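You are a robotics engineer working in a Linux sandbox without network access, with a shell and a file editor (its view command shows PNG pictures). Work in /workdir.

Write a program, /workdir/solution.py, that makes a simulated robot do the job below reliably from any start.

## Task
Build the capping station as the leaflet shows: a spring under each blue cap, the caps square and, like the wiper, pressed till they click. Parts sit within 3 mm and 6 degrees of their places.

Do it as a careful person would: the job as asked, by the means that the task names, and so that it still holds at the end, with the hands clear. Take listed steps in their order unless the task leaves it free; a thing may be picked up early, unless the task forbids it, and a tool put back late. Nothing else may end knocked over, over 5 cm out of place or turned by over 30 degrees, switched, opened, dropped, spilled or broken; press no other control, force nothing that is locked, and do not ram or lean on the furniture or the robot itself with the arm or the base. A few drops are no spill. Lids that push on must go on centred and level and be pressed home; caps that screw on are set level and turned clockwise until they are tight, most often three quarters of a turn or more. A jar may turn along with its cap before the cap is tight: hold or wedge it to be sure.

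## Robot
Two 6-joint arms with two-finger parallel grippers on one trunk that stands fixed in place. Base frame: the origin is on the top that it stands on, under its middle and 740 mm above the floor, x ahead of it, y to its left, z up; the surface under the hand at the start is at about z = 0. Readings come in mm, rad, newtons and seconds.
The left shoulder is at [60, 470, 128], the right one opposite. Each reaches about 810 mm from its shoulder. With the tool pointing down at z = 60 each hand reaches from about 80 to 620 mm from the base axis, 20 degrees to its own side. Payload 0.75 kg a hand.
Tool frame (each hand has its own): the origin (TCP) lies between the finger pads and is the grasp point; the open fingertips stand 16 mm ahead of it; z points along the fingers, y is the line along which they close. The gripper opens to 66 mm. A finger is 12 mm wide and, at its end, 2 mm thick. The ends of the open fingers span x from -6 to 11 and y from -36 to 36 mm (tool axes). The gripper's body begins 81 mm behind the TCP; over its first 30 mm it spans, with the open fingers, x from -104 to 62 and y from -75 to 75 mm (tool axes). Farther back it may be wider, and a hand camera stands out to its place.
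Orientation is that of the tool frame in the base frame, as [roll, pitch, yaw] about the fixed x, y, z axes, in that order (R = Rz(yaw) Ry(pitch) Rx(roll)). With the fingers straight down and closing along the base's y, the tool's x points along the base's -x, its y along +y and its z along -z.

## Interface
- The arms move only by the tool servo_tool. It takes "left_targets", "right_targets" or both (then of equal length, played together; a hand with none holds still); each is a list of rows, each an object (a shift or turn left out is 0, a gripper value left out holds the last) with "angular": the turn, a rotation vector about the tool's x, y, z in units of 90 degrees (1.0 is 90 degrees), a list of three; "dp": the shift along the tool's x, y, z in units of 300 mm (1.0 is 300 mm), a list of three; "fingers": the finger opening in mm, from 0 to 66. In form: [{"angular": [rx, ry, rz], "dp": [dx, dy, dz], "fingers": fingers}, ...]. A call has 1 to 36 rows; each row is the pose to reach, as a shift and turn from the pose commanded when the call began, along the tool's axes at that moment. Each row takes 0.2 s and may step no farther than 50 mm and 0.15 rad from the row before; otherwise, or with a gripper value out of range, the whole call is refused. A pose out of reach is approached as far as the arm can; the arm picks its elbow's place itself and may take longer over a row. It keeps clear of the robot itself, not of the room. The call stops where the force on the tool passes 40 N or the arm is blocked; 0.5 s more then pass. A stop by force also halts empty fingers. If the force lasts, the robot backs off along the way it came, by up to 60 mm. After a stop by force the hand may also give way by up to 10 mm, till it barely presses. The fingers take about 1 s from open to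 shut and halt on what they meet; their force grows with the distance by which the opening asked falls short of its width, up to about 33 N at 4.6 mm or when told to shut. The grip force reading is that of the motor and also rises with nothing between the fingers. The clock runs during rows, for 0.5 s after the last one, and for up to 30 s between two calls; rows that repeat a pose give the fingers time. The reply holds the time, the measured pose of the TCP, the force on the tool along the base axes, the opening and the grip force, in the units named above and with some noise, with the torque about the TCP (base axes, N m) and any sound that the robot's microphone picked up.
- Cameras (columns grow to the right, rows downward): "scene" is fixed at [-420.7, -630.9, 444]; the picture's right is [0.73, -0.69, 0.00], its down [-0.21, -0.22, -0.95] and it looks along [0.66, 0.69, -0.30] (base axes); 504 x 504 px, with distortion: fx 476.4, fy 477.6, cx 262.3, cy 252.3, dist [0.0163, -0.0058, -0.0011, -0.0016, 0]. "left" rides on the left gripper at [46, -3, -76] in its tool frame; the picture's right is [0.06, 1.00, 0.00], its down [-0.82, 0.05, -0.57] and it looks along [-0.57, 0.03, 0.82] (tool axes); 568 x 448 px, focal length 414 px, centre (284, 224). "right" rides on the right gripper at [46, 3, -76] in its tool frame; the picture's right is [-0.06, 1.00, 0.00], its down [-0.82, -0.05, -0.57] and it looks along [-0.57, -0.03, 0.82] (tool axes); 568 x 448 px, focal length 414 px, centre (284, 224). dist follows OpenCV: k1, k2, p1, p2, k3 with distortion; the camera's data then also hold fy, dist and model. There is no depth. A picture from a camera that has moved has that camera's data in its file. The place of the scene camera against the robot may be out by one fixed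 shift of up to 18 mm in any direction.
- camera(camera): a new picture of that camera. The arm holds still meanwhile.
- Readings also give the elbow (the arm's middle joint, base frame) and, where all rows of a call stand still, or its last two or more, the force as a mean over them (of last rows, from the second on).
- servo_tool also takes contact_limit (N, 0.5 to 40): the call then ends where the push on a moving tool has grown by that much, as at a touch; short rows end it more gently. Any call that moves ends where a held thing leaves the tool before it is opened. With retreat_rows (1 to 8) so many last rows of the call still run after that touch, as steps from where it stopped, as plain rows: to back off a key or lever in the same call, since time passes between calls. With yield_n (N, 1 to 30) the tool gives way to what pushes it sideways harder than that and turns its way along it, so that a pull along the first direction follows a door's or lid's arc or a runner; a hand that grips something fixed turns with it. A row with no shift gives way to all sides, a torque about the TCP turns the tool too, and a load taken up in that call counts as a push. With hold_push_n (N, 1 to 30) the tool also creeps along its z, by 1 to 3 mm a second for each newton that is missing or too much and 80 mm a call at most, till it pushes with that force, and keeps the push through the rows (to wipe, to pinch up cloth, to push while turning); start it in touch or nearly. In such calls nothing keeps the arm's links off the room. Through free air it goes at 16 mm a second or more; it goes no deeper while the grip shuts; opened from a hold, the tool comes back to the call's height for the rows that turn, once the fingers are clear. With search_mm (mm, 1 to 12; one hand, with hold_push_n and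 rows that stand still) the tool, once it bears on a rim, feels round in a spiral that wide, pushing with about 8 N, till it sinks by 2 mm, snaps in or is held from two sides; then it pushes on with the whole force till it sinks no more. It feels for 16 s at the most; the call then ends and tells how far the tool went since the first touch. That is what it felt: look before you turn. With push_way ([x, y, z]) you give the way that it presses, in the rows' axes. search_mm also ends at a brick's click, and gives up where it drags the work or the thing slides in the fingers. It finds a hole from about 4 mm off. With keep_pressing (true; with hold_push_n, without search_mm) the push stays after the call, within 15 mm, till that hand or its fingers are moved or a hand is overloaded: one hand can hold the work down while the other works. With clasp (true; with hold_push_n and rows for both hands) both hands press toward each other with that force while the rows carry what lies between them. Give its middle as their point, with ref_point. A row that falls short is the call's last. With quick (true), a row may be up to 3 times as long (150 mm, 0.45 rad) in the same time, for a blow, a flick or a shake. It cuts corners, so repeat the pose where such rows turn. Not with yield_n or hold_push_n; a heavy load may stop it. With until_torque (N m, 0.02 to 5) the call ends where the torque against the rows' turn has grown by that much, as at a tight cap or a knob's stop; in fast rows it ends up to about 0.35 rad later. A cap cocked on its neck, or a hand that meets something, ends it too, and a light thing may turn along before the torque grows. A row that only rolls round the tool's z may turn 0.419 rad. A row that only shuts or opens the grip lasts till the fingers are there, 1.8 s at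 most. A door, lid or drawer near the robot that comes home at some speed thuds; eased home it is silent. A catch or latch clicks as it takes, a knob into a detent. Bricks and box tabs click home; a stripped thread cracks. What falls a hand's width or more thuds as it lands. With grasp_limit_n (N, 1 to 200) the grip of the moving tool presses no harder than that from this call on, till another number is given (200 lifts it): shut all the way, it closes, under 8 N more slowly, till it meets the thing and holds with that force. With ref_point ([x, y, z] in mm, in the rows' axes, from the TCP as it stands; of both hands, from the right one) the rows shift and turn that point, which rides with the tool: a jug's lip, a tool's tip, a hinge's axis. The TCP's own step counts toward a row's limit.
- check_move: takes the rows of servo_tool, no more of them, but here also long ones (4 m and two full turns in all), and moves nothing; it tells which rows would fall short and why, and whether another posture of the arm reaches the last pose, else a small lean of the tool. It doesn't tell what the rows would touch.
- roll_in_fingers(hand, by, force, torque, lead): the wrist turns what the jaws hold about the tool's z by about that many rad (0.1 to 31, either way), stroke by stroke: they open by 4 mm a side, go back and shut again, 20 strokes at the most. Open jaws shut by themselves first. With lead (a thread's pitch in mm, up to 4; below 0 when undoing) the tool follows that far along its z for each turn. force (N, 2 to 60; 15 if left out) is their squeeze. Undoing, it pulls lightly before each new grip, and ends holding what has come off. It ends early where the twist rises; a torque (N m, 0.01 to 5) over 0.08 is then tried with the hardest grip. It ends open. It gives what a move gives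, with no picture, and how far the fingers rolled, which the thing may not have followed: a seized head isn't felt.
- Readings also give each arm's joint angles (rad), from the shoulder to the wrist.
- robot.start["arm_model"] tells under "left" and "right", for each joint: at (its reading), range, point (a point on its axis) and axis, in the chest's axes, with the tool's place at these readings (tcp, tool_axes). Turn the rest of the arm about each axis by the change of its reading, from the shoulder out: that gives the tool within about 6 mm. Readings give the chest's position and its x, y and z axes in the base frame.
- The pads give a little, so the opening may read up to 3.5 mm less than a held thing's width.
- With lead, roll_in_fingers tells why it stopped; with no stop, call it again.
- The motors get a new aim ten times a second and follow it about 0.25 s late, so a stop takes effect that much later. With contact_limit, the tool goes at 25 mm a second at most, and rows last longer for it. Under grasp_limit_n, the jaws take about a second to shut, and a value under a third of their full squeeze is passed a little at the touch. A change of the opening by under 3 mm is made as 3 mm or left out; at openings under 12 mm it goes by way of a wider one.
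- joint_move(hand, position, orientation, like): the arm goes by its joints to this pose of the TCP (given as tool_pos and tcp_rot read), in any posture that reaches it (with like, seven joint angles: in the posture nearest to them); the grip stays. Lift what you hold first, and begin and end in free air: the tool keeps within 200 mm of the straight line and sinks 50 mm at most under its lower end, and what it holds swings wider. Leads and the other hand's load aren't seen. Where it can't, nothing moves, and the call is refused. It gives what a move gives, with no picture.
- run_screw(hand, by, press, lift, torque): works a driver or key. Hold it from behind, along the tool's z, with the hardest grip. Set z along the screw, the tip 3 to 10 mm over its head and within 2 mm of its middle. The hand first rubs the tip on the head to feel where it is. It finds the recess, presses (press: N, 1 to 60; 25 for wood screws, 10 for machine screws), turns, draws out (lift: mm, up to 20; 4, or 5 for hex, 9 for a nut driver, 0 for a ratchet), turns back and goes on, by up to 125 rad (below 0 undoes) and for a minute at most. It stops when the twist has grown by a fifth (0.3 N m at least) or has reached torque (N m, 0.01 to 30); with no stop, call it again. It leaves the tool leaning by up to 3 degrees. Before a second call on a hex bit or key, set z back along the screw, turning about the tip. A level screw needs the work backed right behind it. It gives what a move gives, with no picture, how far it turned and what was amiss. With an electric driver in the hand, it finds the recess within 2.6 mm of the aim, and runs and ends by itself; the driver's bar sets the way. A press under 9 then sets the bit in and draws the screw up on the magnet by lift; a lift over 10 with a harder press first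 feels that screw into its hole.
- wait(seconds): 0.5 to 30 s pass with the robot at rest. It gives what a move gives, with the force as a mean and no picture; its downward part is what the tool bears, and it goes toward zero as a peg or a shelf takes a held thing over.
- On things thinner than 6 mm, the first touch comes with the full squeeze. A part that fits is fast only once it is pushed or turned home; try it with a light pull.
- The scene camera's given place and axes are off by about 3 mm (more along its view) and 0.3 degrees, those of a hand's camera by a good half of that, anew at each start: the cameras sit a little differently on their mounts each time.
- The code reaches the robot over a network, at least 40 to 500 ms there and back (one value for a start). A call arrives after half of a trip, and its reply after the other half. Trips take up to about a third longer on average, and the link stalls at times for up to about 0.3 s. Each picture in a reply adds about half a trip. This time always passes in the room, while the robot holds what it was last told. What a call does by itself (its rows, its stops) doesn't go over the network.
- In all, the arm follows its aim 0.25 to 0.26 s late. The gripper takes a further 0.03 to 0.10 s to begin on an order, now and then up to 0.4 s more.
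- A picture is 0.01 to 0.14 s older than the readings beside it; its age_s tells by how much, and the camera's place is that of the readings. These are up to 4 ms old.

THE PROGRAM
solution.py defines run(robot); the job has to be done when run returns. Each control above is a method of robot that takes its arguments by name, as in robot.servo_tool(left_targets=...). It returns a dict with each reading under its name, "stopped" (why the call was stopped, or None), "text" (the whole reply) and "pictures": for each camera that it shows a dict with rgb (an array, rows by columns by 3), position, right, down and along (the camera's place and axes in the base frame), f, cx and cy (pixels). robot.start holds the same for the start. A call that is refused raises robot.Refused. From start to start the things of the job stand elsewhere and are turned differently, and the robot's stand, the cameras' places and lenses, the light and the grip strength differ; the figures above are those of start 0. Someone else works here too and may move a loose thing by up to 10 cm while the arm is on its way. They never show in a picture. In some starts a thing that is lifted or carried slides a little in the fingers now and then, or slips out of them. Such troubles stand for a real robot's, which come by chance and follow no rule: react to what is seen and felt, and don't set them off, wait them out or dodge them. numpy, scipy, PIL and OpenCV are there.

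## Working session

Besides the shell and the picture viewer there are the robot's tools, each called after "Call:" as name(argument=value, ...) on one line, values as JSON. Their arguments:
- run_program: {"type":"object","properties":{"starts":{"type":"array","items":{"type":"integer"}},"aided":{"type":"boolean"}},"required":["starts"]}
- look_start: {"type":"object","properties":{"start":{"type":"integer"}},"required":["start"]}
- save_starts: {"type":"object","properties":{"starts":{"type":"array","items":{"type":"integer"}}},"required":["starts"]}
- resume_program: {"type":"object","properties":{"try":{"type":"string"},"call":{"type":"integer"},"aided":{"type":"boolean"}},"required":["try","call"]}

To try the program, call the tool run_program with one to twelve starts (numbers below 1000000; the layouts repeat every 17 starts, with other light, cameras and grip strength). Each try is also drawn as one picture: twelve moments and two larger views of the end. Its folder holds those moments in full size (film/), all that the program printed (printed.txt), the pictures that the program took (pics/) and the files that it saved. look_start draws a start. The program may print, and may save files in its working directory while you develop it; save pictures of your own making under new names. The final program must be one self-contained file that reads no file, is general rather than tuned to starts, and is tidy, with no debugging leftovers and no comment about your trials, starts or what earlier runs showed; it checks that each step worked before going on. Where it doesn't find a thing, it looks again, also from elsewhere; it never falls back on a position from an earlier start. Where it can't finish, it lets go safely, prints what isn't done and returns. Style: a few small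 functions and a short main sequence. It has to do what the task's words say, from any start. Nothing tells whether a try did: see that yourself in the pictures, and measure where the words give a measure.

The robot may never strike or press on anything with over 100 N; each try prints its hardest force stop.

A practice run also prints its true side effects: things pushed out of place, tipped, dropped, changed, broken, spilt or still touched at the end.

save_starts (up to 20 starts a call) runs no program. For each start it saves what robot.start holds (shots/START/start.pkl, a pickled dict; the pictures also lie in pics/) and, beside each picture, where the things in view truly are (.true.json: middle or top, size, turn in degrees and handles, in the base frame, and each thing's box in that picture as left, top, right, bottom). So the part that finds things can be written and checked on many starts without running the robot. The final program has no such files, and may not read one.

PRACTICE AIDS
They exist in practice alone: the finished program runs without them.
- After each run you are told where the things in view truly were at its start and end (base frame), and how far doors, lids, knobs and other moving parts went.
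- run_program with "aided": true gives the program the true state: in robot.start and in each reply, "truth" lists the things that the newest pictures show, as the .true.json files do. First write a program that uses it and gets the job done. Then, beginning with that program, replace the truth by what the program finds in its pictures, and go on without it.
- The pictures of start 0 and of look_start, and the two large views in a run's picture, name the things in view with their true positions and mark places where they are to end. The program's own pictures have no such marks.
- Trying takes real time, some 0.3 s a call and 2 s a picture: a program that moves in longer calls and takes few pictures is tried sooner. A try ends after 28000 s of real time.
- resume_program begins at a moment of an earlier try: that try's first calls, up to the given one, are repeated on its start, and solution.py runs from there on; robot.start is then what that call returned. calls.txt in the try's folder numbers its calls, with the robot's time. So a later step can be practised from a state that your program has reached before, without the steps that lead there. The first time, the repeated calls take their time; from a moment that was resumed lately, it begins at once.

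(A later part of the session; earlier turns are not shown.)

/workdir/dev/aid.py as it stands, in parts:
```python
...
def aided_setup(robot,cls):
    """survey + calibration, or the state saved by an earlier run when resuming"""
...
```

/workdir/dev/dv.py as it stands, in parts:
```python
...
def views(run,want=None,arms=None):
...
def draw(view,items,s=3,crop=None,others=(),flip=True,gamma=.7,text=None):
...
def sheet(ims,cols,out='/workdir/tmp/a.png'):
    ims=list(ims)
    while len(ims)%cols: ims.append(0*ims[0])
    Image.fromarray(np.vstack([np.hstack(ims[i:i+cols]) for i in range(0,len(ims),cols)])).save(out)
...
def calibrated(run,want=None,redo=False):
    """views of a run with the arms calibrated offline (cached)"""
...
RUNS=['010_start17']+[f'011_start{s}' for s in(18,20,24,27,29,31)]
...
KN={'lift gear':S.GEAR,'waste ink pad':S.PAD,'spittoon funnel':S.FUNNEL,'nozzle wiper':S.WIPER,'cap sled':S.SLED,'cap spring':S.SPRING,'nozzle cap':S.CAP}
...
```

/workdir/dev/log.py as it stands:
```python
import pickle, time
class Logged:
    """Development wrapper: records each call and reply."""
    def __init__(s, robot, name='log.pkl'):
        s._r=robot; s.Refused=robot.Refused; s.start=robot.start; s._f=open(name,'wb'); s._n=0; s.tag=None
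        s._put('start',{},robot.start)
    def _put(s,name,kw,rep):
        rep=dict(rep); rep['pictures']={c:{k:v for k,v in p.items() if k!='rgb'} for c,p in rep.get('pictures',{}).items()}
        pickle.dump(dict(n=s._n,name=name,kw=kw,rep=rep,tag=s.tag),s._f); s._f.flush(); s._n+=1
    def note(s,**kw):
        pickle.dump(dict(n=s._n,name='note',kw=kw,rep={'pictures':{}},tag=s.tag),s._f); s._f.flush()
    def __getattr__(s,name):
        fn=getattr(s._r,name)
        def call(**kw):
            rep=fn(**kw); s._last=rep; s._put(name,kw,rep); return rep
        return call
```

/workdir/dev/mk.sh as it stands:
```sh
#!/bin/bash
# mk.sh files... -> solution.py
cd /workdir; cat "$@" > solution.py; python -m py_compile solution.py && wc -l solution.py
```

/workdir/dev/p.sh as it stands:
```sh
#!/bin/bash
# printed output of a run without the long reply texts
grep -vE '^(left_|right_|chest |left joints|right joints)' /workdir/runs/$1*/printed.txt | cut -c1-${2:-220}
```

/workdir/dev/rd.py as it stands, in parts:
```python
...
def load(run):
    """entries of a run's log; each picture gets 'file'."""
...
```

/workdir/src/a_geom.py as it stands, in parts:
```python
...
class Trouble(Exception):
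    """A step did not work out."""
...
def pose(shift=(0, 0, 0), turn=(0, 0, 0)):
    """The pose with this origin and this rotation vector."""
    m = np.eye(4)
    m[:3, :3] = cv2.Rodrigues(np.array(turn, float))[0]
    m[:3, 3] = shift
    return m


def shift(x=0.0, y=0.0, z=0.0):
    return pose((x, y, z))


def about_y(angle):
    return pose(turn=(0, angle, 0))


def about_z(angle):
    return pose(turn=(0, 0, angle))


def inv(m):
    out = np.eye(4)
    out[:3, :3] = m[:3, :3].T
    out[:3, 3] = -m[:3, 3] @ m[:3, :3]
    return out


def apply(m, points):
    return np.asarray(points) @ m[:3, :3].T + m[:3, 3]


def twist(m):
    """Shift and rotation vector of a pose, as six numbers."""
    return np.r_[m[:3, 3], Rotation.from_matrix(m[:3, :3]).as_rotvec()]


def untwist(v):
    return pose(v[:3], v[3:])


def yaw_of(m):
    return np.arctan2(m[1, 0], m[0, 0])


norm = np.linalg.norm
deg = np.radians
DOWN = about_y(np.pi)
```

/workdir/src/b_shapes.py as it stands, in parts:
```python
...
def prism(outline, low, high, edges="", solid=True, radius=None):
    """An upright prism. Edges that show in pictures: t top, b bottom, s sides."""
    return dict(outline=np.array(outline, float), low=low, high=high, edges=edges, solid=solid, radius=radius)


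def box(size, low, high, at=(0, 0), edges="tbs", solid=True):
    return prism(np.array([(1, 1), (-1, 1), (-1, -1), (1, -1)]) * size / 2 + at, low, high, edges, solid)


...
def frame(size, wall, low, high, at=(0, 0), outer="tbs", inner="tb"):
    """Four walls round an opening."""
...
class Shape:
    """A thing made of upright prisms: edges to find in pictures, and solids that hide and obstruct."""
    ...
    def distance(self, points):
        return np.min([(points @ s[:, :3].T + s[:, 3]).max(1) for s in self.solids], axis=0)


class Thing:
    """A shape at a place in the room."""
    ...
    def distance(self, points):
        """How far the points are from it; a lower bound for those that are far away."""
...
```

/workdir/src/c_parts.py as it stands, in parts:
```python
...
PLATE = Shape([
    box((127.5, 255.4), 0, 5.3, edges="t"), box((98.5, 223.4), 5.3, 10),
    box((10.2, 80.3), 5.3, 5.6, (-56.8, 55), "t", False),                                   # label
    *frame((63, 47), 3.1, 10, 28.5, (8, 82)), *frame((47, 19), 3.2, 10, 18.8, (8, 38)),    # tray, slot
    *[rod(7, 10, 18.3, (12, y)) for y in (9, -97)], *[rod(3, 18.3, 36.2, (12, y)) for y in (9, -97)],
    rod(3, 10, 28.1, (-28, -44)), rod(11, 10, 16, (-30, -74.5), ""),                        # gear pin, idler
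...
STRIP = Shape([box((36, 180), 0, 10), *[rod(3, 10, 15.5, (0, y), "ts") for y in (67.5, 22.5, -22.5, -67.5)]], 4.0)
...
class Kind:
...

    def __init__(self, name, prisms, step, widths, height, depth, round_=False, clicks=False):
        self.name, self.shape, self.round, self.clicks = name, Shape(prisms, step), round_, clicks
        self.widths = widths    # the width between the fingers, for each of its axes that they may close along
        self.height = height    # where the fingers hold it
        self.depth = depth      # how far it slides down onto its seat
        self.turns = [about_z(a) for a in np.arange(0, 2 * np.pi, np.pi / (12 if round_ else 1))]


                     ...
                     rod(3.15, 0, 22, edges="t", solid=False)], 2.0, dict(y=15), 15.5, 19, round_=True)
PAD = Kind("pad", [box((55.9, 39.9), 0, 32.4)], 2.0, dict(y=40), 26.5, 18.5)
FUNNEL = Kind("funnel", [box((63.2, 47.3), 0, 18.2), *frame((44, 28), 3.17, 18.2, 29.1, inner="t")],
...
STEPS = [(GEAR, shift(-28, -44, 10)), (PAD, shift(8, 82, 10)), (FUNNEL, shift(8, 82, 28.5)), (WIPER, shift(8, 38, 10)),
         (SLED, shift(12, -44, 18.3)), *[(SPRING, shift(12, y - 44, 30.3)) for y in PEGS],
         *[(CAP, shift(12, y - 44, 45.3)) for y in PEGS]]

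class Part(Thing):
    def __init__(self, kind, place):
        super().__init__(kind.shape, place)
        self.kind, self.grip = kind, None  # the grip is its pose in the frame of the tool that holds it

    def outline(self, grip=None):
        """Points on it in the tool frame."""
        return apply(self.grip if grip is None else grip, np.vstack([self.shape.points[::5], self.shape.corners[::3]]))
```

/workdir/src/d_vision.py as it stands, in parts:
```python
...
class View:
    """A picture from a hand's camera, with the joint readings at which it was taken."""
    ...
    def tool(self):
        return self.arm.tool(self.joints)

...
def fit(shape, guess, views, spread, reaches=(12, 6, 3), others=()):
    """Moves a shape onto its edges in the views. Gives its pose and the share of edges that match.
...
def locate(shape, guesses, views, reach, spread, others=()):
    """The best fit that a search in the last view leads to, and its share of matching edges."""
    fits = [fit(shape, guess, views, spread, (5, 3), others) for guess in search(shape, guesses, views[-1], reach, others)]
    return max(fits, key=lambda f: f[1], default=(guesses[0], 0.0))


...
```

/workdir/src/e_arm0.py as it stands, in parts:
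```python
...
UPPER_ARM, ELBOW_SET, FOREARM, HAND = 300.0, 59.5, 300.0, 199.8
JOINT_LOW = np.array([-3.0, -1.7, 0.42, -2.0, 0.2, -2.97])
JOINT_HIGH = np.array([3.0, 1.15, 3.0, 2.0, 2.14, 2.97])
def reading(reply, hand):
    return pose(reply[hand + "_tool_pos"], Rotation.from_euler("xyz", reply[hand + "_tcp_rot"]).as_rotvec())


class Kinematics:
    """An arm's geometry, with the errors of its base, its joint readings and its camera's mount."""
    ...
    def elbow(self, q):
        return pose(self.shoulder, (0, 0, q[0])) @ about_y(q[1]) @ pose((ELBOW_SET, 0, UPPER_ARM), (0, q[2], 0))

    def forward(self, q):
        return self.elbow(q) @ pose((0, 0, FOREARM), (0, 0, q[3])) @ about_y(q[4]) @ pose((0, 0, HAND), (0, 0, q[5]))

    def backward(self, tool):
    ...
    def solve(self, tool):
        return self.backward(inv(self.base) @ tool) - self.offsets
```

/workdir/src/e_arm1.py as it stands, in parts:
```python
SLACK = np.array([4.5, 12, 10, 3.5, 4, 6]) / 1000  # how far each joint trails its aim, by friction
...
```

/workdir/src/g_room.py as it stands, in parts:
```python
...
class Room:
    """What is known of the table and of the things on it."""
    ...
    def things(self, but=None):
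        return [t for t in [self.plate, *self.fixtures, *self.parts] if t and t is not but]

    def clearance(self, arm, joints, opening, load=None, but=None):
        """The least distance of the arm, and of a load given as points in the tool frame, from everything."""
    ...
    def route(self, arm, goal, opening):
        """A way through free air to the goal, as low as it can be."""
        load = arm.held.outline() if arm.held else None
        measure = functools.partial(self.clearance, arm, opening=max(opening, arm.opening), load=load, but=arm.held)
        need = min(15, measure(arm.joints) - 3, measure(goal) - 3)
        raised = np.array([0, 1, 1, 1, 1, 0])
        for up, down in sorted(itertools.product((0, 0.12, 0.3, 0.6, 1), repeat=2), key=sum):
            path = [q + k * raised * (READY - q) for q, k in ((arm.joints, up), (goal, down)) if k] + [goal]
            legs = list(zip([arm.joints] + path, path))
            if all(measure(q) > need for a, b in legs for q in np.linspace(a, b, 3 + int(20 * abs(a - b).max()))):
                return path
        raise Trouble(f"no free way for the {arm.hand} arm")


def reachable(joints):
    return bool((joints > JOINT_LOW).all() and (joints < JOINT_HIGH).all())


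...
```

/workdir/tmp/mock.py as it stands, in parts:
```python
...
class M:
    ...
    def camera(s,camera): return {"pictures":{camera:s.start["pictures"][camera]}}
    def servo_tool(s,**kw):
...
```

```bash
cd /workdir && cat > tmp/t21.py <<'EOF'
import sys; sys.path.insert(0,'/workdir/dev')
from dv import *
L=rd.load('013'); st=L[0]['rep']; D=[]
for h in('left','right'):
    K=Kinematics(st,h); cmd=reading(st,h); aim=K.backward(cmd); play=np.zeros(6); 
    for e in L[1:]:
        if e['name']!='servo_tool' or h+'_targets' not in e['kw']: continue
        base=cmd
        for r in e['kw'][h+'_targets']:
            cmd=base@pose(np.array(r['dp'])*300,np.array(r['angular'])*np.pi/2); a=K.backward(cmd); play=(play+a-aim).clip(-SLACK,SLACK); aim=a
        if len(e['kw'][h+'_targets'])==36: continue
        q=K.backward(reading(e['rep'],h))
        if e['tag']!='test': 
            el=K.elbow(q)[:3,3]; wr=(K.forward(q)@shift(z=-HAND))[:3,3]; tp=K.forward(q)[:3,3]; u=np.array([np.cos(q[0]),np.sin(q[0]),0])
            D.append((h=='left',(el-K.shoulder)@u,(wr-el)@u,(tp-wr)@u,*(play/SLACK),*(aim-q)*1000))
D=np.array(D); print(len(D))
for j in range(6):
    for sel in (D[:,0]==1,D[:,0]==0):
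        d=D[sel]; A=np.c_[np.ones(len(d)),d[:,1:4]/300,d[:,4+j]]; y=d[:,10+j]; c=np.linalg.lstsq(A,y,rcond=None)[0]; print(j+1,c,np.std(y-A@c).round(2))
print(D[:,[1,2,3,5,6,8,11,12,14]])
EOF
python tmp/t21.py
```

```text
32
1 [ 6.19  3.39 -8.3  -7.06  4.29] 1.59
1 [ 20.97  -3.98 -19.3    4.09   5.3 ] 1.04
2 [ -0.5  -19.44  -7.66 -12.09  10.74] 3.06
2 [-43.61 -17.72  34.47  -1.62  10.89] 3.14
3 [-29.58   5.85  15.97  -1.73   9.19] 3.65
3 [ 87.23  -4.91 -96.72  -1.52   6.27] 3.08
4 [-3.01 -3.69  4.69  7.    2.48] 1.38
4 [-32.46   3.93  31.66  -6.02   2.49] 1.51
5 [-18.44   6.46  17.22 -13.13   1.51] 2.86
5 [-120.95    5.43  119.95  -11.16    1.55] 3.0
6 [ 26.5    5.37 -30.33  -6.76   3.78] 3.05
6 [ 70.01  -8.73 -67.46   0.64   4.81] 1.69
[[ 43.22 299.89 -92.62  -1.     1.     1.   -19.53   0.62   4.55]
 [ 50.38 299.79 -20.54   1.     1.    -1.    -6.09  -1.17  -2.96]
 [ 44.3  299.95 -93.5   -1.    -1.     1.   -18.89 -20.52   8.24]
 [141.69 299.58 -20.54   1.    -1.    -1.    -5.2  -22.53   5.19]
 [142.6  299.51 -20.94   0.14  -0.31   0.57 -18.88  -7.81   5.02]
 [ 43.8  299.9  -93.5   -1.     1.     1.   -21.43   1.25   0.82]
 [ 41.67 299.94 -93.15  -0.2    0.28   0.3   -4.76 -18.68   5.74]
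 [  9.04 299.55  -2.8   -1.     1.    -1.   -15.79  -6.42  -3.39]
 [153.6  287.7    1.1    1.    -1.    -1.    -5.41 -18.9   -2.92]
 [153.15 270.41  67.14  -1.     1.    -1.   -32.02  -2.76  -2.83]
 [200.22 290.84   0.9    1.    -1.     1.    -8.53 -20.9    6.63]
 [171.63 291.73  31.09  -1.     1.    -1.   -34.53  -0.1   -4.91]
 [241.92 295.49 -69.2    1.    -1.     1.    -7.5  -19.37   7.62]
 [169.99 291.55  32.12  -1.     1.    -1.   -28.9   -7.32   2.9 ]
 [160.97 294.42  27.46  -1.    -0.86   1.   -30.52 -16.07  -2.33]
 [  8.87 299.53  -2.4   -1.     1.     1.   -15.22  -5.31   3.34]
 [  8.83 299.57  -1.6   -1.     1.    -1.   -15.09  -8.09   3.58]
 [ 44.57 299.92 -92.79   1.    -1.     1.    -4.78 -14.92   7.54]
 [ 49.93 299.78 -21.54   1.     1.    -1.    -5.74  -4.23  -6.36]
 [ 44.9  299.94 -93.85  -1.    -1.     1.   -20.48 -17.22   4.91]
 [141.86 299.53 -20.94   1.    -1.    -1.    -5.83 -18.4   -0.29]
 [140.56 299.38 -20.54   0.13  -0.21   0.23 -11.48  -7.08  -1.6 ]
 [ 44.04 299.91 -93.15  -1.     1.     1.   -22.21   0.76   4.09]
 [ 44.34 299.95 -94.03  -0.21   0.27   0.51 -13.76 -11.3    2.85]
 [ 10.64 299.56  -2.6   -1.     1.    -1.   -20.99  -1.7   -1.91]
 [187.59 293.98   1.     1.    -1.    -1.    -9.73 -15.85  -3.04]
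 [185.9  281.17  66.14  -1.     1.    -1.   -33.35  -0.71  -9.14]
 [235.48 298.17   0.07   1.    -1.     1.    -6.84 -21.54   6.46]
 [208.3  297.44  29.1   -1.     1.    -1.   -35.69  -4.    -1.58]
 [236.98 297.65  -1.63  -1.     1.    -1.   -33.66 -12.36   6.85]
 [209.11 297.44  28.96  -1.     1.    -1.   -36.89  -2.32  -3.14]
 [200.09 298.79  26.01  -1.    -0.32   1.   -34.66 -14.52   1.62]]
```

```bash
cd /workdir && dev/p.sh 012 170 | grep -v settle | head -70; python - <<'EOF'
import sys; sys.path.insert(0,'/workdir/dev')
from dv import *
arms,V=views('012')
V=[v for v in V if v.tag not in('survey','plate')]
print([(v.n,v.tag) for v in V])
sheet([cv2.resize(draw(v,[],1,text=f'{v.n} {v.tag}'),None,fx=.66,fy=.66,interpolation=cv2.INTER_AREA) for v in V],4)
EOF
```

```text
===== gear
right [144.  -7.   0.] 0.9424858874304528 15 33 4.088942415379305
   see gear 0.98 [-2.54 -2.51 -0.03 -0.04 -0.01  1.84]
   see gear 0.96 [-0.18 -0.23 -0.19 -0.06  0.    0.07]
   at grasp [ 2.82  0.09  2.38  0.09  0.38 -0.44]
   opening 13.0 clock: 181.3
   in hand 0.59 [-1.07  0.16 -0.28 -0.07  0.18 -0.66] [-0.68  0.14 24.84]
   station 0.6 [-0.   -0.17 -0.33 -0.15 -0.   -0.05] 360
   above [ 0.02  0.28 21.5   0.09  0.14  0.12] [ 0.6 -0.2  0.1]
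   entry [-0.2   0.07 14.91 -0.01  0.22  0.22] [0.9 3.  1.5]
   down [-0.37  0.01 11.11 -0.07  0.26  0.4 ] [0.8 2.3 2.1] False
   down [-0.48  0.18  7.06 -0.15  0.19  0.46] [2.  3.1 1.9] False
   down [-0.68  0.2   4.35  0.13  0.14  0.56] [1.7 3.  2.3] False
   down [-0.46  0.14 -0.54 -0.11  0.25  0.83] [1.  1.7 4.4] False
   down [-0.49  0.25 -0.58  0.01  0.04  0.91] [ 0.9  1.5 10.7] False
   released [-0.17  0.28 -0.27  0.04 -0.01  1.43]
   check 0.71 0.96 [ 0.26 -0.18  0.1   0.3   0.12 -5.19] [{'name': 'lift gear', 'centre': [249.0, -19.0, 21.0], 'size': [36.0, 36.0, 22.0], 'yaw': -127.0, 'tilt': 0, 'foo
===== pad
left [435.  43.   0.] 2.2124744341870928 40 58 2.699999999999953
   see pad 0.98 [-0.92 -3.47  0.02  0.01 -0.05 -0.01]
   see pad 0.97 [ 0.77  0.26 -0.1  -0.02 -0.21  0.04]
   at grasp [ 2.79  0.14 10.32  0.11  1.46  0.16]
   opening 28.6 clock: 239.7
   in hand 0.43 [-0.71 -0.72  0.36 -0.14  0.46  0.03] [-0.7  -0.74 28.55]
   station 0.88 [ 0.07  0.41  0.06 -0.12 -0.05  0.1 ] 209
   above [-0.11  0.19 21.74 -0.   -0.03 -0.02] [-1.6  0.2  1.2]
   entry [-1.91  3.37 14.69  0.43  0.35  0.04] [-1.2  3.   7. ]
   down [-1.38  3.21 13.35  0.13  0.34  0.32] [-0.4  0.9 13.1] False
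   released [-1.45  3.67 13.47  0.25  0.34  0.43]
   check 0.81 0.41 [ 0.67  0.02  4.45 -0.2   0.46  0.15] []
===== funnel
no plan
===== wiper
left [342. 280.   0.] 0.261371950693285 40 58 2.9000000000000163
   see wiper 0.94 [ 2.95 -2.03 -0.31 -0.03  0.02  0.51]
   see wiper 0.88 [-0.04  0.45 -0.29 -0.09 -0.    0.04]
   at grasp [3.73 0.43 2.11 0.06 0.49 0.34]
   opening 38.9 clock: 282.8
   in hand 0.3 [ 1.69  0.61  0.91  0.13 -0.19 -0.99] [ 0.93  0.16 27.8 ]
   station 0.75 [ 0.    0.64  0.23 -0.03  0.1   0.04] 678
   above [ 0.13  0.13 12.3   0.04 -0.05  0.13] [-1.1 -0.8  1.2]
   entry [ 0.96 -0.28  6.    0.04 -0.03  0.14] [-2.   1.6  3.9]
   down [ 0.86 -0.28  5.8   0.04 -0.03  0.09] [-2.5  1.6 11.7] False
   push [ 0.38 -6.47 -2.75 -1.45 -0.38 -0.49] [-4.3  6.1 29.6] clock: 310.7
   released [ 5.9  -7.57 -2.5  -2.41 -1.16 -0.51]
   check 0.76 0.38 [-0.22  0.31  0.41 -0.15 -0.05 -0.16] [{'name': 'nozzle wiper', 'centre': [285.0, 56.0, 27.0], 'size': [12.0, 40.0, 32.0], 'yaw': 90.0, 'tilt': 53, 'fo
===== sled
right [ 84. 102.   0.] 3.1332832893803886 40 58 2.141801533983284
   see sled 0.88 [-3.49 -1.12  0.25 -0.11 -0.02  0.03]
   see sled 0.95 [-0.12 -0.08  0.29  0.05  0.07 -0.02]
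   at grasp [ 2.93 -0.12  5.28  0.39  1.45 -0.18]
   opening 39.0 clock: 345.3
TROUBLE the right arm was stopped: stopped in row 9 (right hand): the held thing left the tool; the commanded pose is now the measured one clock: 349.9
stopped in row 9 (right hand): the held thing left the tool; the commanded pose is now the measured one
[(67, 'gear'), (73, 'gear'), (78, 'gear'), (91, 'gear'), (96, 'gear'), (99, 'pad'), (103, 'pad'), (108, 'pad'), (115, 'pad'), (120, 'pad'), (122, 'wiper'), (126, 'wiper'), (131, 'wiper'), (140, 'wiper'), (145, 'wiper'), (148, 'sled'), (153, 'sled')]
```

View /workdir/tmp/a.png

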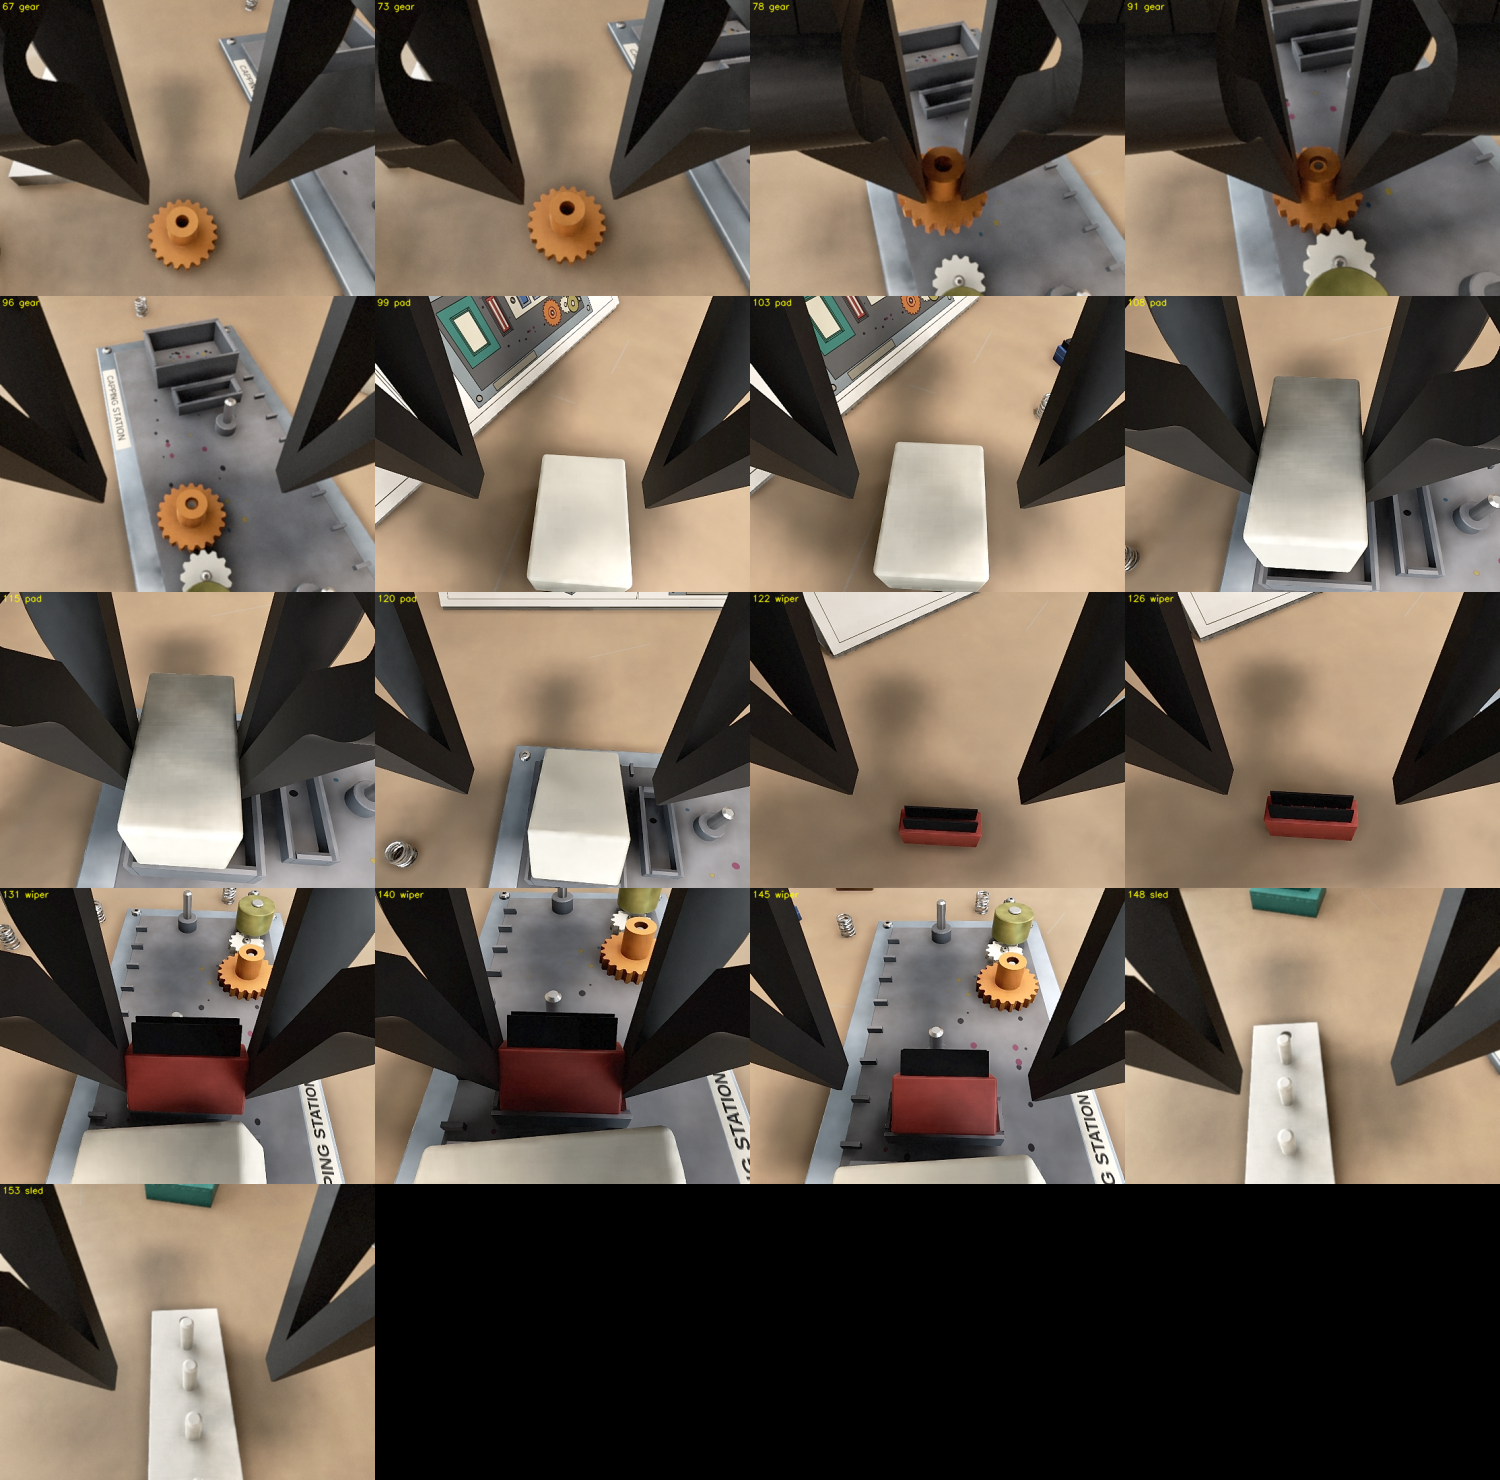

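```bash
cd /workdir
cat > src/e_arm1.py <<'EOF'


SAG = np.array([0, -20, -11.5, 0, 1.5, 0]) / 1000  # by how much each joint's aim has to lead to bear the arm's weight
SLACK = np.array([4.5, 12.5, 8, 3, 3, 5]) / 1000   # how far each joint trails its aim, by friction
STIFFNESS = 260e3                                  # of the shoulder and the elbow, N mm / rad


class Arm(Kinematics):
    """An arm in motion."""

    def __init__(self, robot, hand):
        super().__init__(robot.start, hand)
        self.robot, self.held, self.tint, self.sag = robot, None, np.zeros(2), SAG
        self.read(robot.start)
        self.aim = self.joints
        self.read(robot.joint_move(hand=hand, position=robot.start[hand + "_tool_pos"],
                                   orientation=robot.start[hand + "_tcp_rot"]))

    def read(self, reply):
        self.joints = self.backward(reading(reply, self.hand))
        self.opening = reply[self.hand + "_opening"]
        self.force = np.array(reply[self.hand + "_wrist_force"])
        self.text = reply["text"]

    @property
    def now(self):
        return self.tool(self.joints)

    def look(self):
        return View(self, self.robot.camera(camera=self.hand)["pictures"][self.hand]["rgb"])

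    def send(self, aims, fingers=None, **options):
        """Gives the joints these aims, one a row."""
        for first in range(0, len(aims), 36):
            part, base = aims[first:first + 36], inv(self.forward(self.aim))
            steps = [twist(base @ self.forward(aim)) for aim in part]
            rows = [dict(dp=list(s[:3] / 300), angular=list(s[3:] / (np.pi / 2))) for s in steps]
            if fingers is not None:
                rows[0]["fingers"] = float(fingers)
            reply = self.robot.servo_tool(**{self.hand + "_targets": rows}, **options)
            self.read(reply)
            self.aim = self.joints if reply["stopped"] else part[-1]
            if reply["stopped"]:
                raise Trouble(reply["stopped"])

    def aim_for(self, joints, way=0):
        """The aim that takes the joints to these positions if they get there turning this way (1 or -1)."""
        return joints + self.sag + way * SLACK

    def rows(self, start, end, pace):
        """Joint positions from start to end, at most about pace mm apart and gentle at both ends."""
        a, b = self.forward(start), self.forward(end)
        turn = abs(end - start)[[0, 3, 5]].sum() + abs((end - start)[[1, 2, 4]].sum())
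        count = int(1.6 * max(norm(a[:3, 3] - b[:3, 3]) * (1 + 0.1 * abs(end[0] - start[0])) / pace, turn / 0.13)) + 2
        return [start + (end - start) * (1 - np.cos(np.pi * i / count)) / 2 for i in range(1, count + 1)]

    def follow(self, path, fingers=None, pace=40):
        """Goes through free air along these joint positions."""
        way = np.clip((path[-1] - ([self.joints] + path)[-2]) / 0.002, -1, 1)
        stops = [self.aim, *map(self.aim_for, path[:-1]), self.aim_for(path[-1], way)]
        self.send([row for a, b in zip(stops, stops[1:]) for row in self.rows(a, b, pace)], fingers)

    def glide(self, tool, pace):
        """Goes along a straight line, slowing down. Joints that have to turn round take up their slack first."""
        start, move = self.now, twist(inv(self.now) @ tool)
        way = np.clip((self.solve(tool) - self.joints) / 0.002, -1, 1)
        shares = np.sin(np.linspace(0, np.pi / 2, int(max(norm(move[:3]) / pace, norm(move[3:]) / 0.02)) + 3))
        aims = [self.aim_for(self.solve(start @ untwist(move * share)), way) for share in shares]
        self.send(self.rows(self.aim, aims[0], 4 * pace) + aims[1:])

    def settle(self, tool, point, tolerance):
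        """Brings a point of the tool to rest exactly, with the slack taken up for going on downward."""
        goal = self.solve(tool)
        way = np.where(self.solve(shift(z=-5) @ tool) - goal < -0.002, -1, 1)
        for attempt in range(6):
            aim, back = self.aim_for(goal, way), self.aim_for(goal, -way) - way * (0.4 * SLACK + 0.003)
            self.send(self.rows(self.aim, back, 10) + [aim + (back - aim) * k ** 2 for k in np.linspace(1, 0, 22)])
            miss = apply(self.now, point) - apply(tool, point)
            print("   settle", miss, (self.joints - goal) * 1000, (self.sag - SAG) * 1000)
            if norm(miss * (1, 1, 0.35)) < tolerance * (1 + 0.15 * attempt):
                return
            self.sag = (self.sag + 0.75 * (goal - self.joints)).clip(SAG - 0.008, SAG + 0.008)

    def press(self, point, force):
        """Bears straight down on what a point of the tool rests on."""
        spot = self.joints + self.offsets
        levers = np.array([apply(self.forward(spot) - self.forward(spot + 1e-4 * axis), point)[2] / 1e-4
                           for axis in np.eye(6)])
        aim = self.aim_for(self.joints, np.clip(levers / 200, -1, 1)) + levers * force / STIFFNESS
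        self.send(list(np.linspace(self.aim, aim, 5)[1:]))

    def relax(self):
        self.send(list(np.linspace(self.aim, self.aim_for(self.joints), 4)[1:]))

    def fingers(self, opening, squeeze=200):
        self.send([self.aim], opening, grasp_limit_n=squeeze)
EOF
cat tmp/mock.py
```

```text
import sys,pickle,os; sys.path.insert(0,'/workdir'); os.chdir('/workdir/tmp')
import solution as S, numpy as np
from scipy.spatial.transform import Rotation
class M:
    Refused=Exception
    def __init__(s): s.start=pickle.load(open('/workdir/shots/0/start.pkl','rb')); s.l=dict(s.start,pictures={},stopped=None)
    def camera(s,camera): return {"pictures":{camera:s.start["pictures"][camera]}}
    def servo_tool(s,**kw):
        for h in('left','right'):
            if h+'_targets' in kw:
                rows=kw[h+'_targets']; assert len(rows)<=36; prev=np.eye(4)
                for r in rows:
                    m=S.pose(np.array(r['dp'])*300,np.array(r['angular'])*np.pi/2); t=S.twist(S.inv(prev)@m); prev=m; assert S.norm(t[:3])<50 and S.norm(t[3:])<.15,t
                P=S.pose(s.l[h+'_tool_pos'],Rotation.from_euler('xyz',s.l[h+'_tcp_rot']).as_rotvec())@m
                s.l[h+'_tool_pos']=list(P[:3,3]); s.l[h+'_tcp_rot']=list(Rotation.from_matrix(P[:3,:3]).as_euler('xyz'))
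        return s.l
S.run(M())
```

```bash
cd /workdir && python - <<'EOF'
import re
s=open('src/c_parts.py').read()
s=s.replace('''round_=False, clicks=False):
        self.name, self.shape, self.round, self.clicks = name, Shape(prisms, step), round_, clicks
''','''round_=False, clicks=False, squeeze=200):
        self.name, self.shape = name, Shape(prisms, step)
        self.round, self.clicks, self.squeeze = round_, clicks, squeeze
''')
s=s.replace("dict(y=40), 26.5, 18.5)","dict(y=40), 26.5, 18.5, squeeze=6)")
s=s[:s.index('class Part(Thing)')]+'''class Part(Thing):
    def __init__(self, kind, place):
        super().__init__(kind.shape, place)
        self.kind, self.grip = kind, None  # the grip is its pose in the frame of the tool that holds it

    def outline(self, grip):
        """Points on it in the tool frame."""
        return apply(grip, np.vstack([self.shape.points[::5], self.shape.corners[::3]]))


def rested(shape, place, floor=0.0):
    """The nearest pose in which the shape rests flat on a level floor."""
    axis = abs(place[2, :3]).argmax()
    up, middle = place[:3, axis] * np.sign(place[2, axis]), shape.corners.mean(0)
    pivot = np.cross(up, (0, 0, 1))
    level = pose(turn=pivot * np.arcsin(norm(pivot)) / (norm(pivot) + 1e-9)) @ place
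    level = pose(apply(place, middle) - apply(level, middle)) @ level
    return shift(z=floor - apply(level, shape.corners)[:, 2].min()) @ level


def joined(station, part):
    """The station with this upright part built in."""
    place = inv(station.pose) @ part.pose
    prisms = [dict(p, outline=p["outline"] @ place[:2, :2].T + place[:2, 3],
                   low=p["low"] + place[2, 3], high=p["high"] + place[2, 3]) for p in part.shape.prisms]
    return Thing(Shape(station.shape.prisms + prisms, 2.5), station.pose)
'''
open('src/c_parts.py','w').write(s)
s=open('src/g_room.py').read()
s=s.replace("arm.held.outline()","arm.held.outline(arm.held.grip)")
open('src/g_room.py','w').write(s)
EOF
cat > src/j_handling.py <<'EOF'


# ---------------------------------------------------------------- taking parts and putting them down

PINCH = np.array([3.3, 0, 12.0])  # where the fingers bear on a part, in the tool frame
FINGERTIP = np.array([(8.5, 0, 17.3), (-2, 0, 17.3), (11, 0, 5), (-6, 0, 5)])
RELEASE = 7                       # by how much the fingers open to let go
AXES = dict(x=0, y=1, z=2)
Grasp = collections.namedtuple("Grasp", "cost arm part grip width opening")
Rest = collections.namedtuple("Rest", "cost tool")


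def pinching(point, heading, tilt):
    """The tool pose that pinches this point, leaning about the line along which the fingers close."""
    return pose(point, (0, 0, heading)) @ about_y(tilt) @ DOWN @ pose(-PINCH)


def slid(grip, move):
    """A grip changed by a twist about the pinch."""
    return pose(PINCH) @ untwist(move) @ pose(-PINCH) @ grip


def strain(arm, *tools):
    """How awkward the poses are for the arm: infinite where one is out of reach."""
    joints = np.array([arm.solve(tool) for tool in tools])
    if not reachable(joints):
        return np.inf
    room = np.minimum(joints - JOINT_LOW, JOINT_HIGH - joints).min(0)
    return 10 * np.maximum(0.25 - room, 0).sum() + 2 * max(1.1 - joints[0, 2], 0) + 0.1 * abs(joints[0, 5])


def cheapest(options, count=1):
    return sorted(options, key=lambda option: option.cost)[:count]


class Hands(Cell):
    """Picks, carries and sets down."""

    def gap(self, arm, tools, openings, part):
        """The least clearance of the hand at these poses."""
        return min(self.room.clearance(arm, arm.solve(tool), opening, but=part) for tool in tools for opening in openings)

    def grasps(self, arm, part, tilts):
        """The ways in which the hand can take the part as it lies."""
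        kind, tried = part.kind, []
        middle, floor = apply(part.pose, (0, 0, kind.height)), apply(part.pose, part.shape.corners)[:, 2].min()
        for turn, (axis, width), sign, tilt in itertools.product(kind.turns, kind.widths.items(), (1, -1), tilts):
            dx, dy, dz = sign * (part.pose @ turn)[:3, AXES[axis]]
            tool = pinching(middle, np.arctan2(-dx, dy), deg(tilt))
            tool = shift(z=max(0, floor + 1.5 - apply(tool, FINGERTIP)[:, 2].min())) @ tool
            if abs(dz) > 0.14 or any(np.allclose(tool, other, atol=0.02) for other in tried):
                continue
            tried.append(tool)
            approach = [tool @ shift(z=-back) for back in (0, 15, 45)]
            cost = strain(arm, *approach, shift(z=30) @ tool) + abs(tilt) / 15
            for spare in (18, 11, 6) if cost < np.inf else ():
                gap = self.gap(arm, approach, [width + spare], part)
                if gap > 0.8:
                    yield Grasp(cost + (18 - spare) / 4 + 2 / gap, arm, part, inv(tool) @ part.pose, width, width + spare)
                    break

    def placing(self, grasp, tool):
        """What it costs to come down to this pose, let go and leave upward."""
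        way = [shift(z=up) @ tool for up in (0, 12, 42)]
        cost = strain(grasp.arm, *way)
        if cost < np.inf:
            gap = self.gap(grasp.arm, way, [grasp.width, grasp.width + RELEASE], grasp.part)
            cost += 3 / gap if gap > 0.5 else np.inf
        return Rest(cost, tool)

    def see(self, arm, part):
        """Looks at a part that should lie under the hand, and notes its pose."""
        view, others, up = arm.look(), self.room.things(but=part), abs(part.pose[2, :3])
        found, match = locate(part.shape, [part.pose], [view], 25, np.r_[3 - 2.3 * up, 0.005 + 0.1 * up], others)
        print("   see", part.kind.name, round(match, 2), twist(inv(part.pose) @ found) * (1, 1, 1, 57, 57, 57))
        if match < 0.55:
            raise Trouble(f"the {part.kind.name} is not where it was")
        part.pose = found

    def pick(self, grasp):
        arm, part = grasp.arm, grasp.part
        back = shift(z=apply(grasp.grip, part.shape.corners)[:, 2].min() - 17.3 - 6)
        self.move(arm, arm.solve(part.pose @ inv(grasp.grip) @ shift(z=-20) @ back), grasp.opening)
        self.see(arm, part)
        for _ in range(2):
            arm.settle(part.pose @ inv(grasp.grip) @ back, PINCH, 0.8)
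            self.see(arm, part)
            if norm((part.pose @ inv(grasp.grip) @ back - arm.now)[:3, 3]) < 2:
                break
        arm.glide(part.pose @ inv(grasp.grip), 1.5)
        miss = twist(pose(-PINCH) @ inv(arm.now) @ part.pose @ inv(grasp.grip) @ pose(PINCH))
        print("   at grasp", miss * (1, 1, 1, 57, 57, 57))
        arm.fingers(0, part.kind.squeeze)
        print("   opening", arm.opening)
        if not -5 < arm.opening - grasp.width < 2:
            arm.fingers(grasp.opening)
            raise Trouble(f"the fingers missed the {part.kind.name}")
        arm.held, part.grip = part, slid(grasp.grip, miss * (1, 0, 1, 0, 1, part.kind.round))
        arm.glide(shift(z=30) @ arm.now, 4)

    def regard(self, view):
        """Notes how the held part sits in the fingers."""
        part = view.arm.held
        found, match = fit(part.shape, view.tool @ part.grip, [view], (0.8, 0.8, 0.6, 0.02, 0.02, 0.02), (8, 4, 3))
        print("   in hand", round(match, 2), twist(pose(-PINCH) @ inv(view.tool) @ found @ inv(part.grip) @ pose(PINCH)) * (1, 1, 1, 57, 57, 57))
        part.pose, part.grip = found, inv(view.tool) @ found

    def let_go(self, grasp):
        arm, part = grasp.arm, grasp.part
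        arm.relax()
        part.pose = arm.now @ part.grip
        arm.fingers(grasp.width + RELEASE)
        arm.held = None
        arm.glide(shift(z=42) @ arm.now, 2.5)

    def free_spots(self, part):
        """Places on the table with room for the part and the fingers, those best for both arms first."""
        spots = np.array([(x, y, 5.0) for x in range(60, 460, 15) for y in range(-330, 331, 15)])
        size = norm(np.ptp(part.shape.corners, axis=0)[:2]) / 2
        spare = np.min([thing.distance(spots) for thing in self.room.things(but=part)], axis=0) - size
        far = np.max([norm(spots - arm.shoulder, axis=1) for arm in self.arms], axis=0)
        costs = np.maximum(far - 520, 0) / 25 + np.maximum(45 - spare, 0) / 8
        chosen = []
        for k in np.argsort(costs):
            if spare[k] > 14 and len(chosen) < 8 and all(norm(spots[k] - spot) > 40 for _, spot in chosen):
                chosen.append((costs[k], spots[k]))
        return chosen

    def rests(self, grasp, grip, spots):
        """The ways to put the part down on a free spot, as nearly upright as the hand can turn it."""
        found = []
        for axis, sign in itertools.product(range(3), (1, -1)):
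            ux, uy, uz = sign * grip[:3, axis]
            tilt, toppled = np.arctan2(ux, -uz), 1 - sign * (axis == 2)
            if abs(uy) > 0.5 or abs(tilt) > deg(58):
                continue
            for (cost, spot), heading, ease in itertools.product(spots, np.arange(12) * np.pi / 6, (0, 9)):
                tool = pinching(spot, heading, tilt - np.sign(tilt) * deg(ease))
                tool = pose(spot * (1, 1, 0) - apply(tool @ grip, grasp.part.shape.corners.mean(0)) * (1, 1, 0)) @ tool
                tool = shift(z=-apply(tool @ grip, grasp.part.shape.corners)[:, 2].min()) @ tool
                found.append(Rest(cost + 30 * toppled + ease / 3, tool))
        found = cheapest([Rest(r.cost + strain(grasp.arm, r.tool), r) for r in found], 40)
        return [Rest(r.cost + self.placing(grasp, r.tool).cost, r.tool) for cost, r in found if cost < np.inf]

    def set_aside(self, grasp):
        """Puts the held part down where it is easier to take."""
        arm, part = grasp.arm, grasp.part
        for rest in cheapest(self.rests(grasp, part.grip, self.free_spots(part))):
            if rest.cost < np.inf:
                self.move(arm, arm.solve(shift(z=20) @ rest.tool))
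                arm.glide(shift(z=-1) @ rest.tool, 1.5)
                self.let_go(grasp)
                part.pose = rested(part.shape, part.pose)
                return
        raise Trouble(f"no place to put the {part.kind.name} down")

    def plan_relay(self, parts):
        """The best grasp by which to take one of the parts to a better place."""
        plans = []
        for part in parts:
            spots = self.free_spots(part)
            for arm, tilt in itertools.product(self.arms, (0, -15, 15, -30, 30, -40, 40, -48, 48)):
                for grasp in cheapest(self.grasps(arm, part, [tilt]), 2):
                    plans += [grasp._replace(cost=grasp.cost + rest.cost)
                              for rest in cheapest(self.rests(grasp, grasp.grip, spots))]
        return next((plan for plan in cheapest(plans) if plan.cost < np.inf), None)
EOF
cat > src/k_build.py <<'EOF'


# ---------------------------------------------------------------- building the station

class Builder(Hands):
    """Fits the parts to the station."""

    def seatings(self, grasp, grip, seat):
        """The ways in which the part, held so, can go on its seat."""
        tools = [self.room.plate.pose @ seat @ turn @ inv(grip) for turn in grasp.part.kind.turns]
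        return [rest for rest in (self.placing(grasp, tool) for tool in tools) if rest.cost < np.inf]

    def plan_seating(self, parts, seat):
        """The best grasp that takes one of the parts straight to the seat."""
        for tilts in ((0,), (-15, 15)):
            plans = [grasp._replace(cost=grasp.cost + rest.cost)
                     for part in parts if part.pose[2, 2] > 0.9 for arm in self.arms
                     for grasp in cheapest(self.grasps(arm, part, tilts), 4)
                     for rest in self.seatings(grasp, grasp.grip, seat)]
            if plans:
                return cheapest(plans)[0]
        return None

    def station_in(self, view, part):
        """The station's pose as this view shows it."""
        station = self.room.plate
        found, match = fit(station.shape, station.pose, [view], (0.6, 0.6, 0.5, 0.002, 0.002, 0.003), (5, 3), [part])
        print("   station", round(match, 2), twist(inv(station.pose) @ found) * (1, 1, 1, 57, 57, 57))
        return found if match > 0.4 else station.pose

    def lower(self, arm, goal):
        """Lowers the held part from just over its seat till it rests. Gives its height above the goal."""
        part, target = arm.held, arm.held.kind.depth + 2.5
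        while True:
            step = 2.5 if target > part.kind.depth - 4 else 4.5
            target = max(target - step, -2.5)
            arm.glide(shift(z=target) @ goal @ inv(part.grip), step / 7)
            height = (arm.now @ part.grip - goal)[2, 3]
            print("   down", round(target, 1), twist(inv(goal) @ arm.now @ part.grip) * (1, 1, 1, 57, 57, 57), arm.force, "click" in arm.text)
            if height - target > 2 or target == -2.5:
                return height

    def press_home(self, arm, goal):
        """Presses the held part straight down, harder and harder, till it clicks."""
        part = arm.held
        for force in range(8, 33, 4):
            arm.press(part.grip[:3, 3], force)
            print("   press", force, twist(inv(goal) @ arm.now @ part.grip) * (1, 1, 1, 57, 57, 57), arm.force, [l for l in arm.text.split("\n") if "click" in l])
            if "click" in arm.text:
                return True
        return False

    def insert(self, grasp, seat):
        """Takes the held part to its seat and puts it in. Gives its intended pose, or None if it is still held."""
        arm, part, kind = grasp.arm, grasp.part, grasp.part.kind
        for _ in range(3):
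            rests = cheapest(self.seatings(grasp, part.grip, seat))
            if not rests:
                break
            self.move(arm, arm.solve(shift(z=kind.depth + 18) @ rests[0].tool))
            view = arm.look()
            self.regard(view)
            goal = self.station_in(view, part) @ seat
            turn = yaw_of(inv(goal) @ part.pose)
            turn = about_z(turn if kind.round else np.pi * round(turn / np.pi))
            arm.settle(shift(z=kind.depth + 2.5) @ goal @ turn @ inv(part.grip), part.grip[:3, 3], 0.35)
            height = self.lower(arm, goal @ turn)
            arm.look()
            if height < 1.5 or kind.clicks and height < kind.depth - 2:
                if kind.clicks:
                    self.press_home(arm, goal @ turn)
                self.let_go(grasp)
                return self.room.plate.pose @ seat @ turn
            arm.glide(shift(z=kind.depth + 18) @ goal @ turn @ inv(part.grip), 2)
        return None

    def seated(self, arm, part, goal):
        """Looks whether the part sits in its place."""
        arm.fingers(66)
        view = arm.look()
        part.pose = goal
        goal = self.station_in(view, part) @ inv(self.room.plate.pose) @ goal
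        found, match = fit(part.shape, goal, [view], (0.7, 0.7, 3, 0.05, 0.05, 0.1), (12, 6, 3), [self.room.plate])
        print("   check", round(match, 2), twist(inv(goal) @ found) * (1, 1, 1, 57, 57, 57))
        return True

    def install(self, kind, seat):
        for _ in range(4):
            parts = [part for part in self.room.parts if part.kind is kind]
            direct = self.plan_seating(parts, seat)
            grasp = direct or self.plan_relay(parts)
            if not grasp:
                raise Trouble(f"no way to take the {kind.name}")
            print("   plan", kind.name, bool(direct), grasp.arm.hand, grasp.part.pose[:3, 3], grasp.width, grasp.opening, round(grasp.cost, 1), round(np.degrees(np.arccos(-(grasp.part.pose @ inv(grasp.grip))[2, 2].clip(-1, 1)))))
            self.pick(grasp)
            goal = self.insert(grasp, seat) if direct else None
            if goal is None:
                self.set_aside(grasp)
            elif self.seated(grasp.arm, grasp.part, goal):
                self.room.parts.remove(grasp.part)
                self.room.plate = joined(self.room.plate, grasp.part)
                return
        raise Trouble(f"the {kind.name} could not be fitted")
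EOF
cat > dev/exp10.py <<'EOF'
def run(robot):
    import time
    robot=Logged(robot); c=aided_setup(robot,Builder); t0=time.time()
    for kind,seat in STEPS:
        robot.tag=kind.name; print('=====',kind.name,robot._n,round(time.time()-t0))
        try: c.install(kind,seat)
        except Trouble as e: print('TROUBLE',e); break
        goal=c.room.plate.pose@seat
        print('   truth',[(t['centre'],t['yaw'],t['tilt'],t['foot_top_z']) for t in robot._last.get('truth',[]) if KN.get(t['name']) is kind and norm(t['centre'][:2]-goal[:2,3])<14],goal[:3,3])
EOF
cat > tmp/t22.py <<'EOF'
# offline planning check from truth of all layouts
import sys,time,glob,json; sys.path.insert(0,'/workdir/dev')
from dv import *
arms,V,K=calibrated('010_start17')
def cell():
    c=Builder.__new__(Builder); c.arms=list(arms.values()); c.room=Room(c.arms); c.room.plate=Thing(PLATE,K['plate']); truth={}
    for v in V:
        if v.tag=='survey':
            for t in v.truth: truth[t['name'],tuple(np.round(np.array(t['centre'])/15))]=t
    for t in truth.values():
        P=pose([*t['centre'][:2],t['foot_top_z'][0]],(0,0,deg(t['yaw'])))
        if 'leaf' in t['name']: c.room.fixtures+=[Thing(Shape([prism([(-97,0),(97,0),(44,265)],-210,210)]),P@about_z(np.pi/2)@pose(turn=(np.pi/2,0,0))),Thing(Shape([box((100,2000),0,900)]),shift(t['centre'][0]+150))]
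        elif 'strip' in t['name']: c.room.fixtures.append(Thing(STRIP,P@about_z(np.pi/2)))
        else: c.room.parts.append(Part(KN[t['name']],P@about_z(np.pi/2)))
    return c
for run in RUNS[:int(sys.argv[1])]:
  arms,V,K=calibrated(run); c=cell(); print(run,K['plate'][:2,3])
  for kind,seat in STEPS:
    for k in range(3):
        t0=time.time(); parts=[p for p in c.room.parts if p.kind is kind]; d=c.plan_seating(parts,seat); g=d or c.plan_relay(parts)
        if not g: print('  NO PLAN',kind.name,[p.pose[:3,3] for p in parts]); break
        tool=g.part.pose@inv(g.grip); s=f'  {kind.name} {bool(d)} {g.arm.hand} {g.part.pose[:3,3]} w{g.width} o{g.opening} c{g.cost:.1f} tilt{np.degrees(np.arccos(-tool[2,2].clip(-1,1))):.0f} {time.time()-t0:.1f}s'
        if not d or g.cost>4 or len(sys.argv)>2: print(s)
        if d:
            g.part.pose=c.room.plate.pose@seat; c.room.parts.remove(g.part); c.room.plate=joined(c.room.plate,g.part); break
        r=cheapest(c.rests(g,g.grip,c.free_spots(g.part)))[0]; g.part.pose=rested(kind.shape,r.tool@g.grip)
EOF
python tmp/t22.py 1 v
```

```text
010_start17 [274.33  24.01]
  gear True right [144.  -7.   0.] w15 o33 c0.9 tilt0 1.4s
  pad True left [435.  43.   0.] w40 o58 c2.0 tilt0 0.0s
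  funnel True left [127. 322.   0.] w47 o65 c1.5 tilt0 0.0s
  wiper True left [342. 280.   0.] w40 o58 c1.3 tilt0 0.1s
  sled True right [ 84. 102.   0.] w40 o58 c2.6 tilt0 0.0s
  spring True left [264. 204.   0.] w12 o30 c2.0 tilt0 2.9s
  spring True right [365. -93.   0.] w12 o30 c2.0 tilt0 2.1s
  spring True right [ 255. -128.    0.] w12 o30 c2.0 tilt0 1.4s
  spring True right [423. -57.   0.] w12 o30 c2.2 tilt0 0.7s
  cap True right [ 507. -270.    0.] w28 o46 c1.3 tilt0 0.2s
  cap True right [ 427. -114.    0.] w28 o46 c1.5 tilt0 0.2s
  cap True right [ 222. -195.    0.] w28 o46 c1.6 tilt0 0.1s
  cap True right [ 288. -259.    0.] w28 o46 c1.6 tilt0 0.1s
```

```bash
cd /workdir && dev/mk.sh src/*.py dev/log.py dev/aid.py dev/exp10.py
```

```text
1091 solution.py
```

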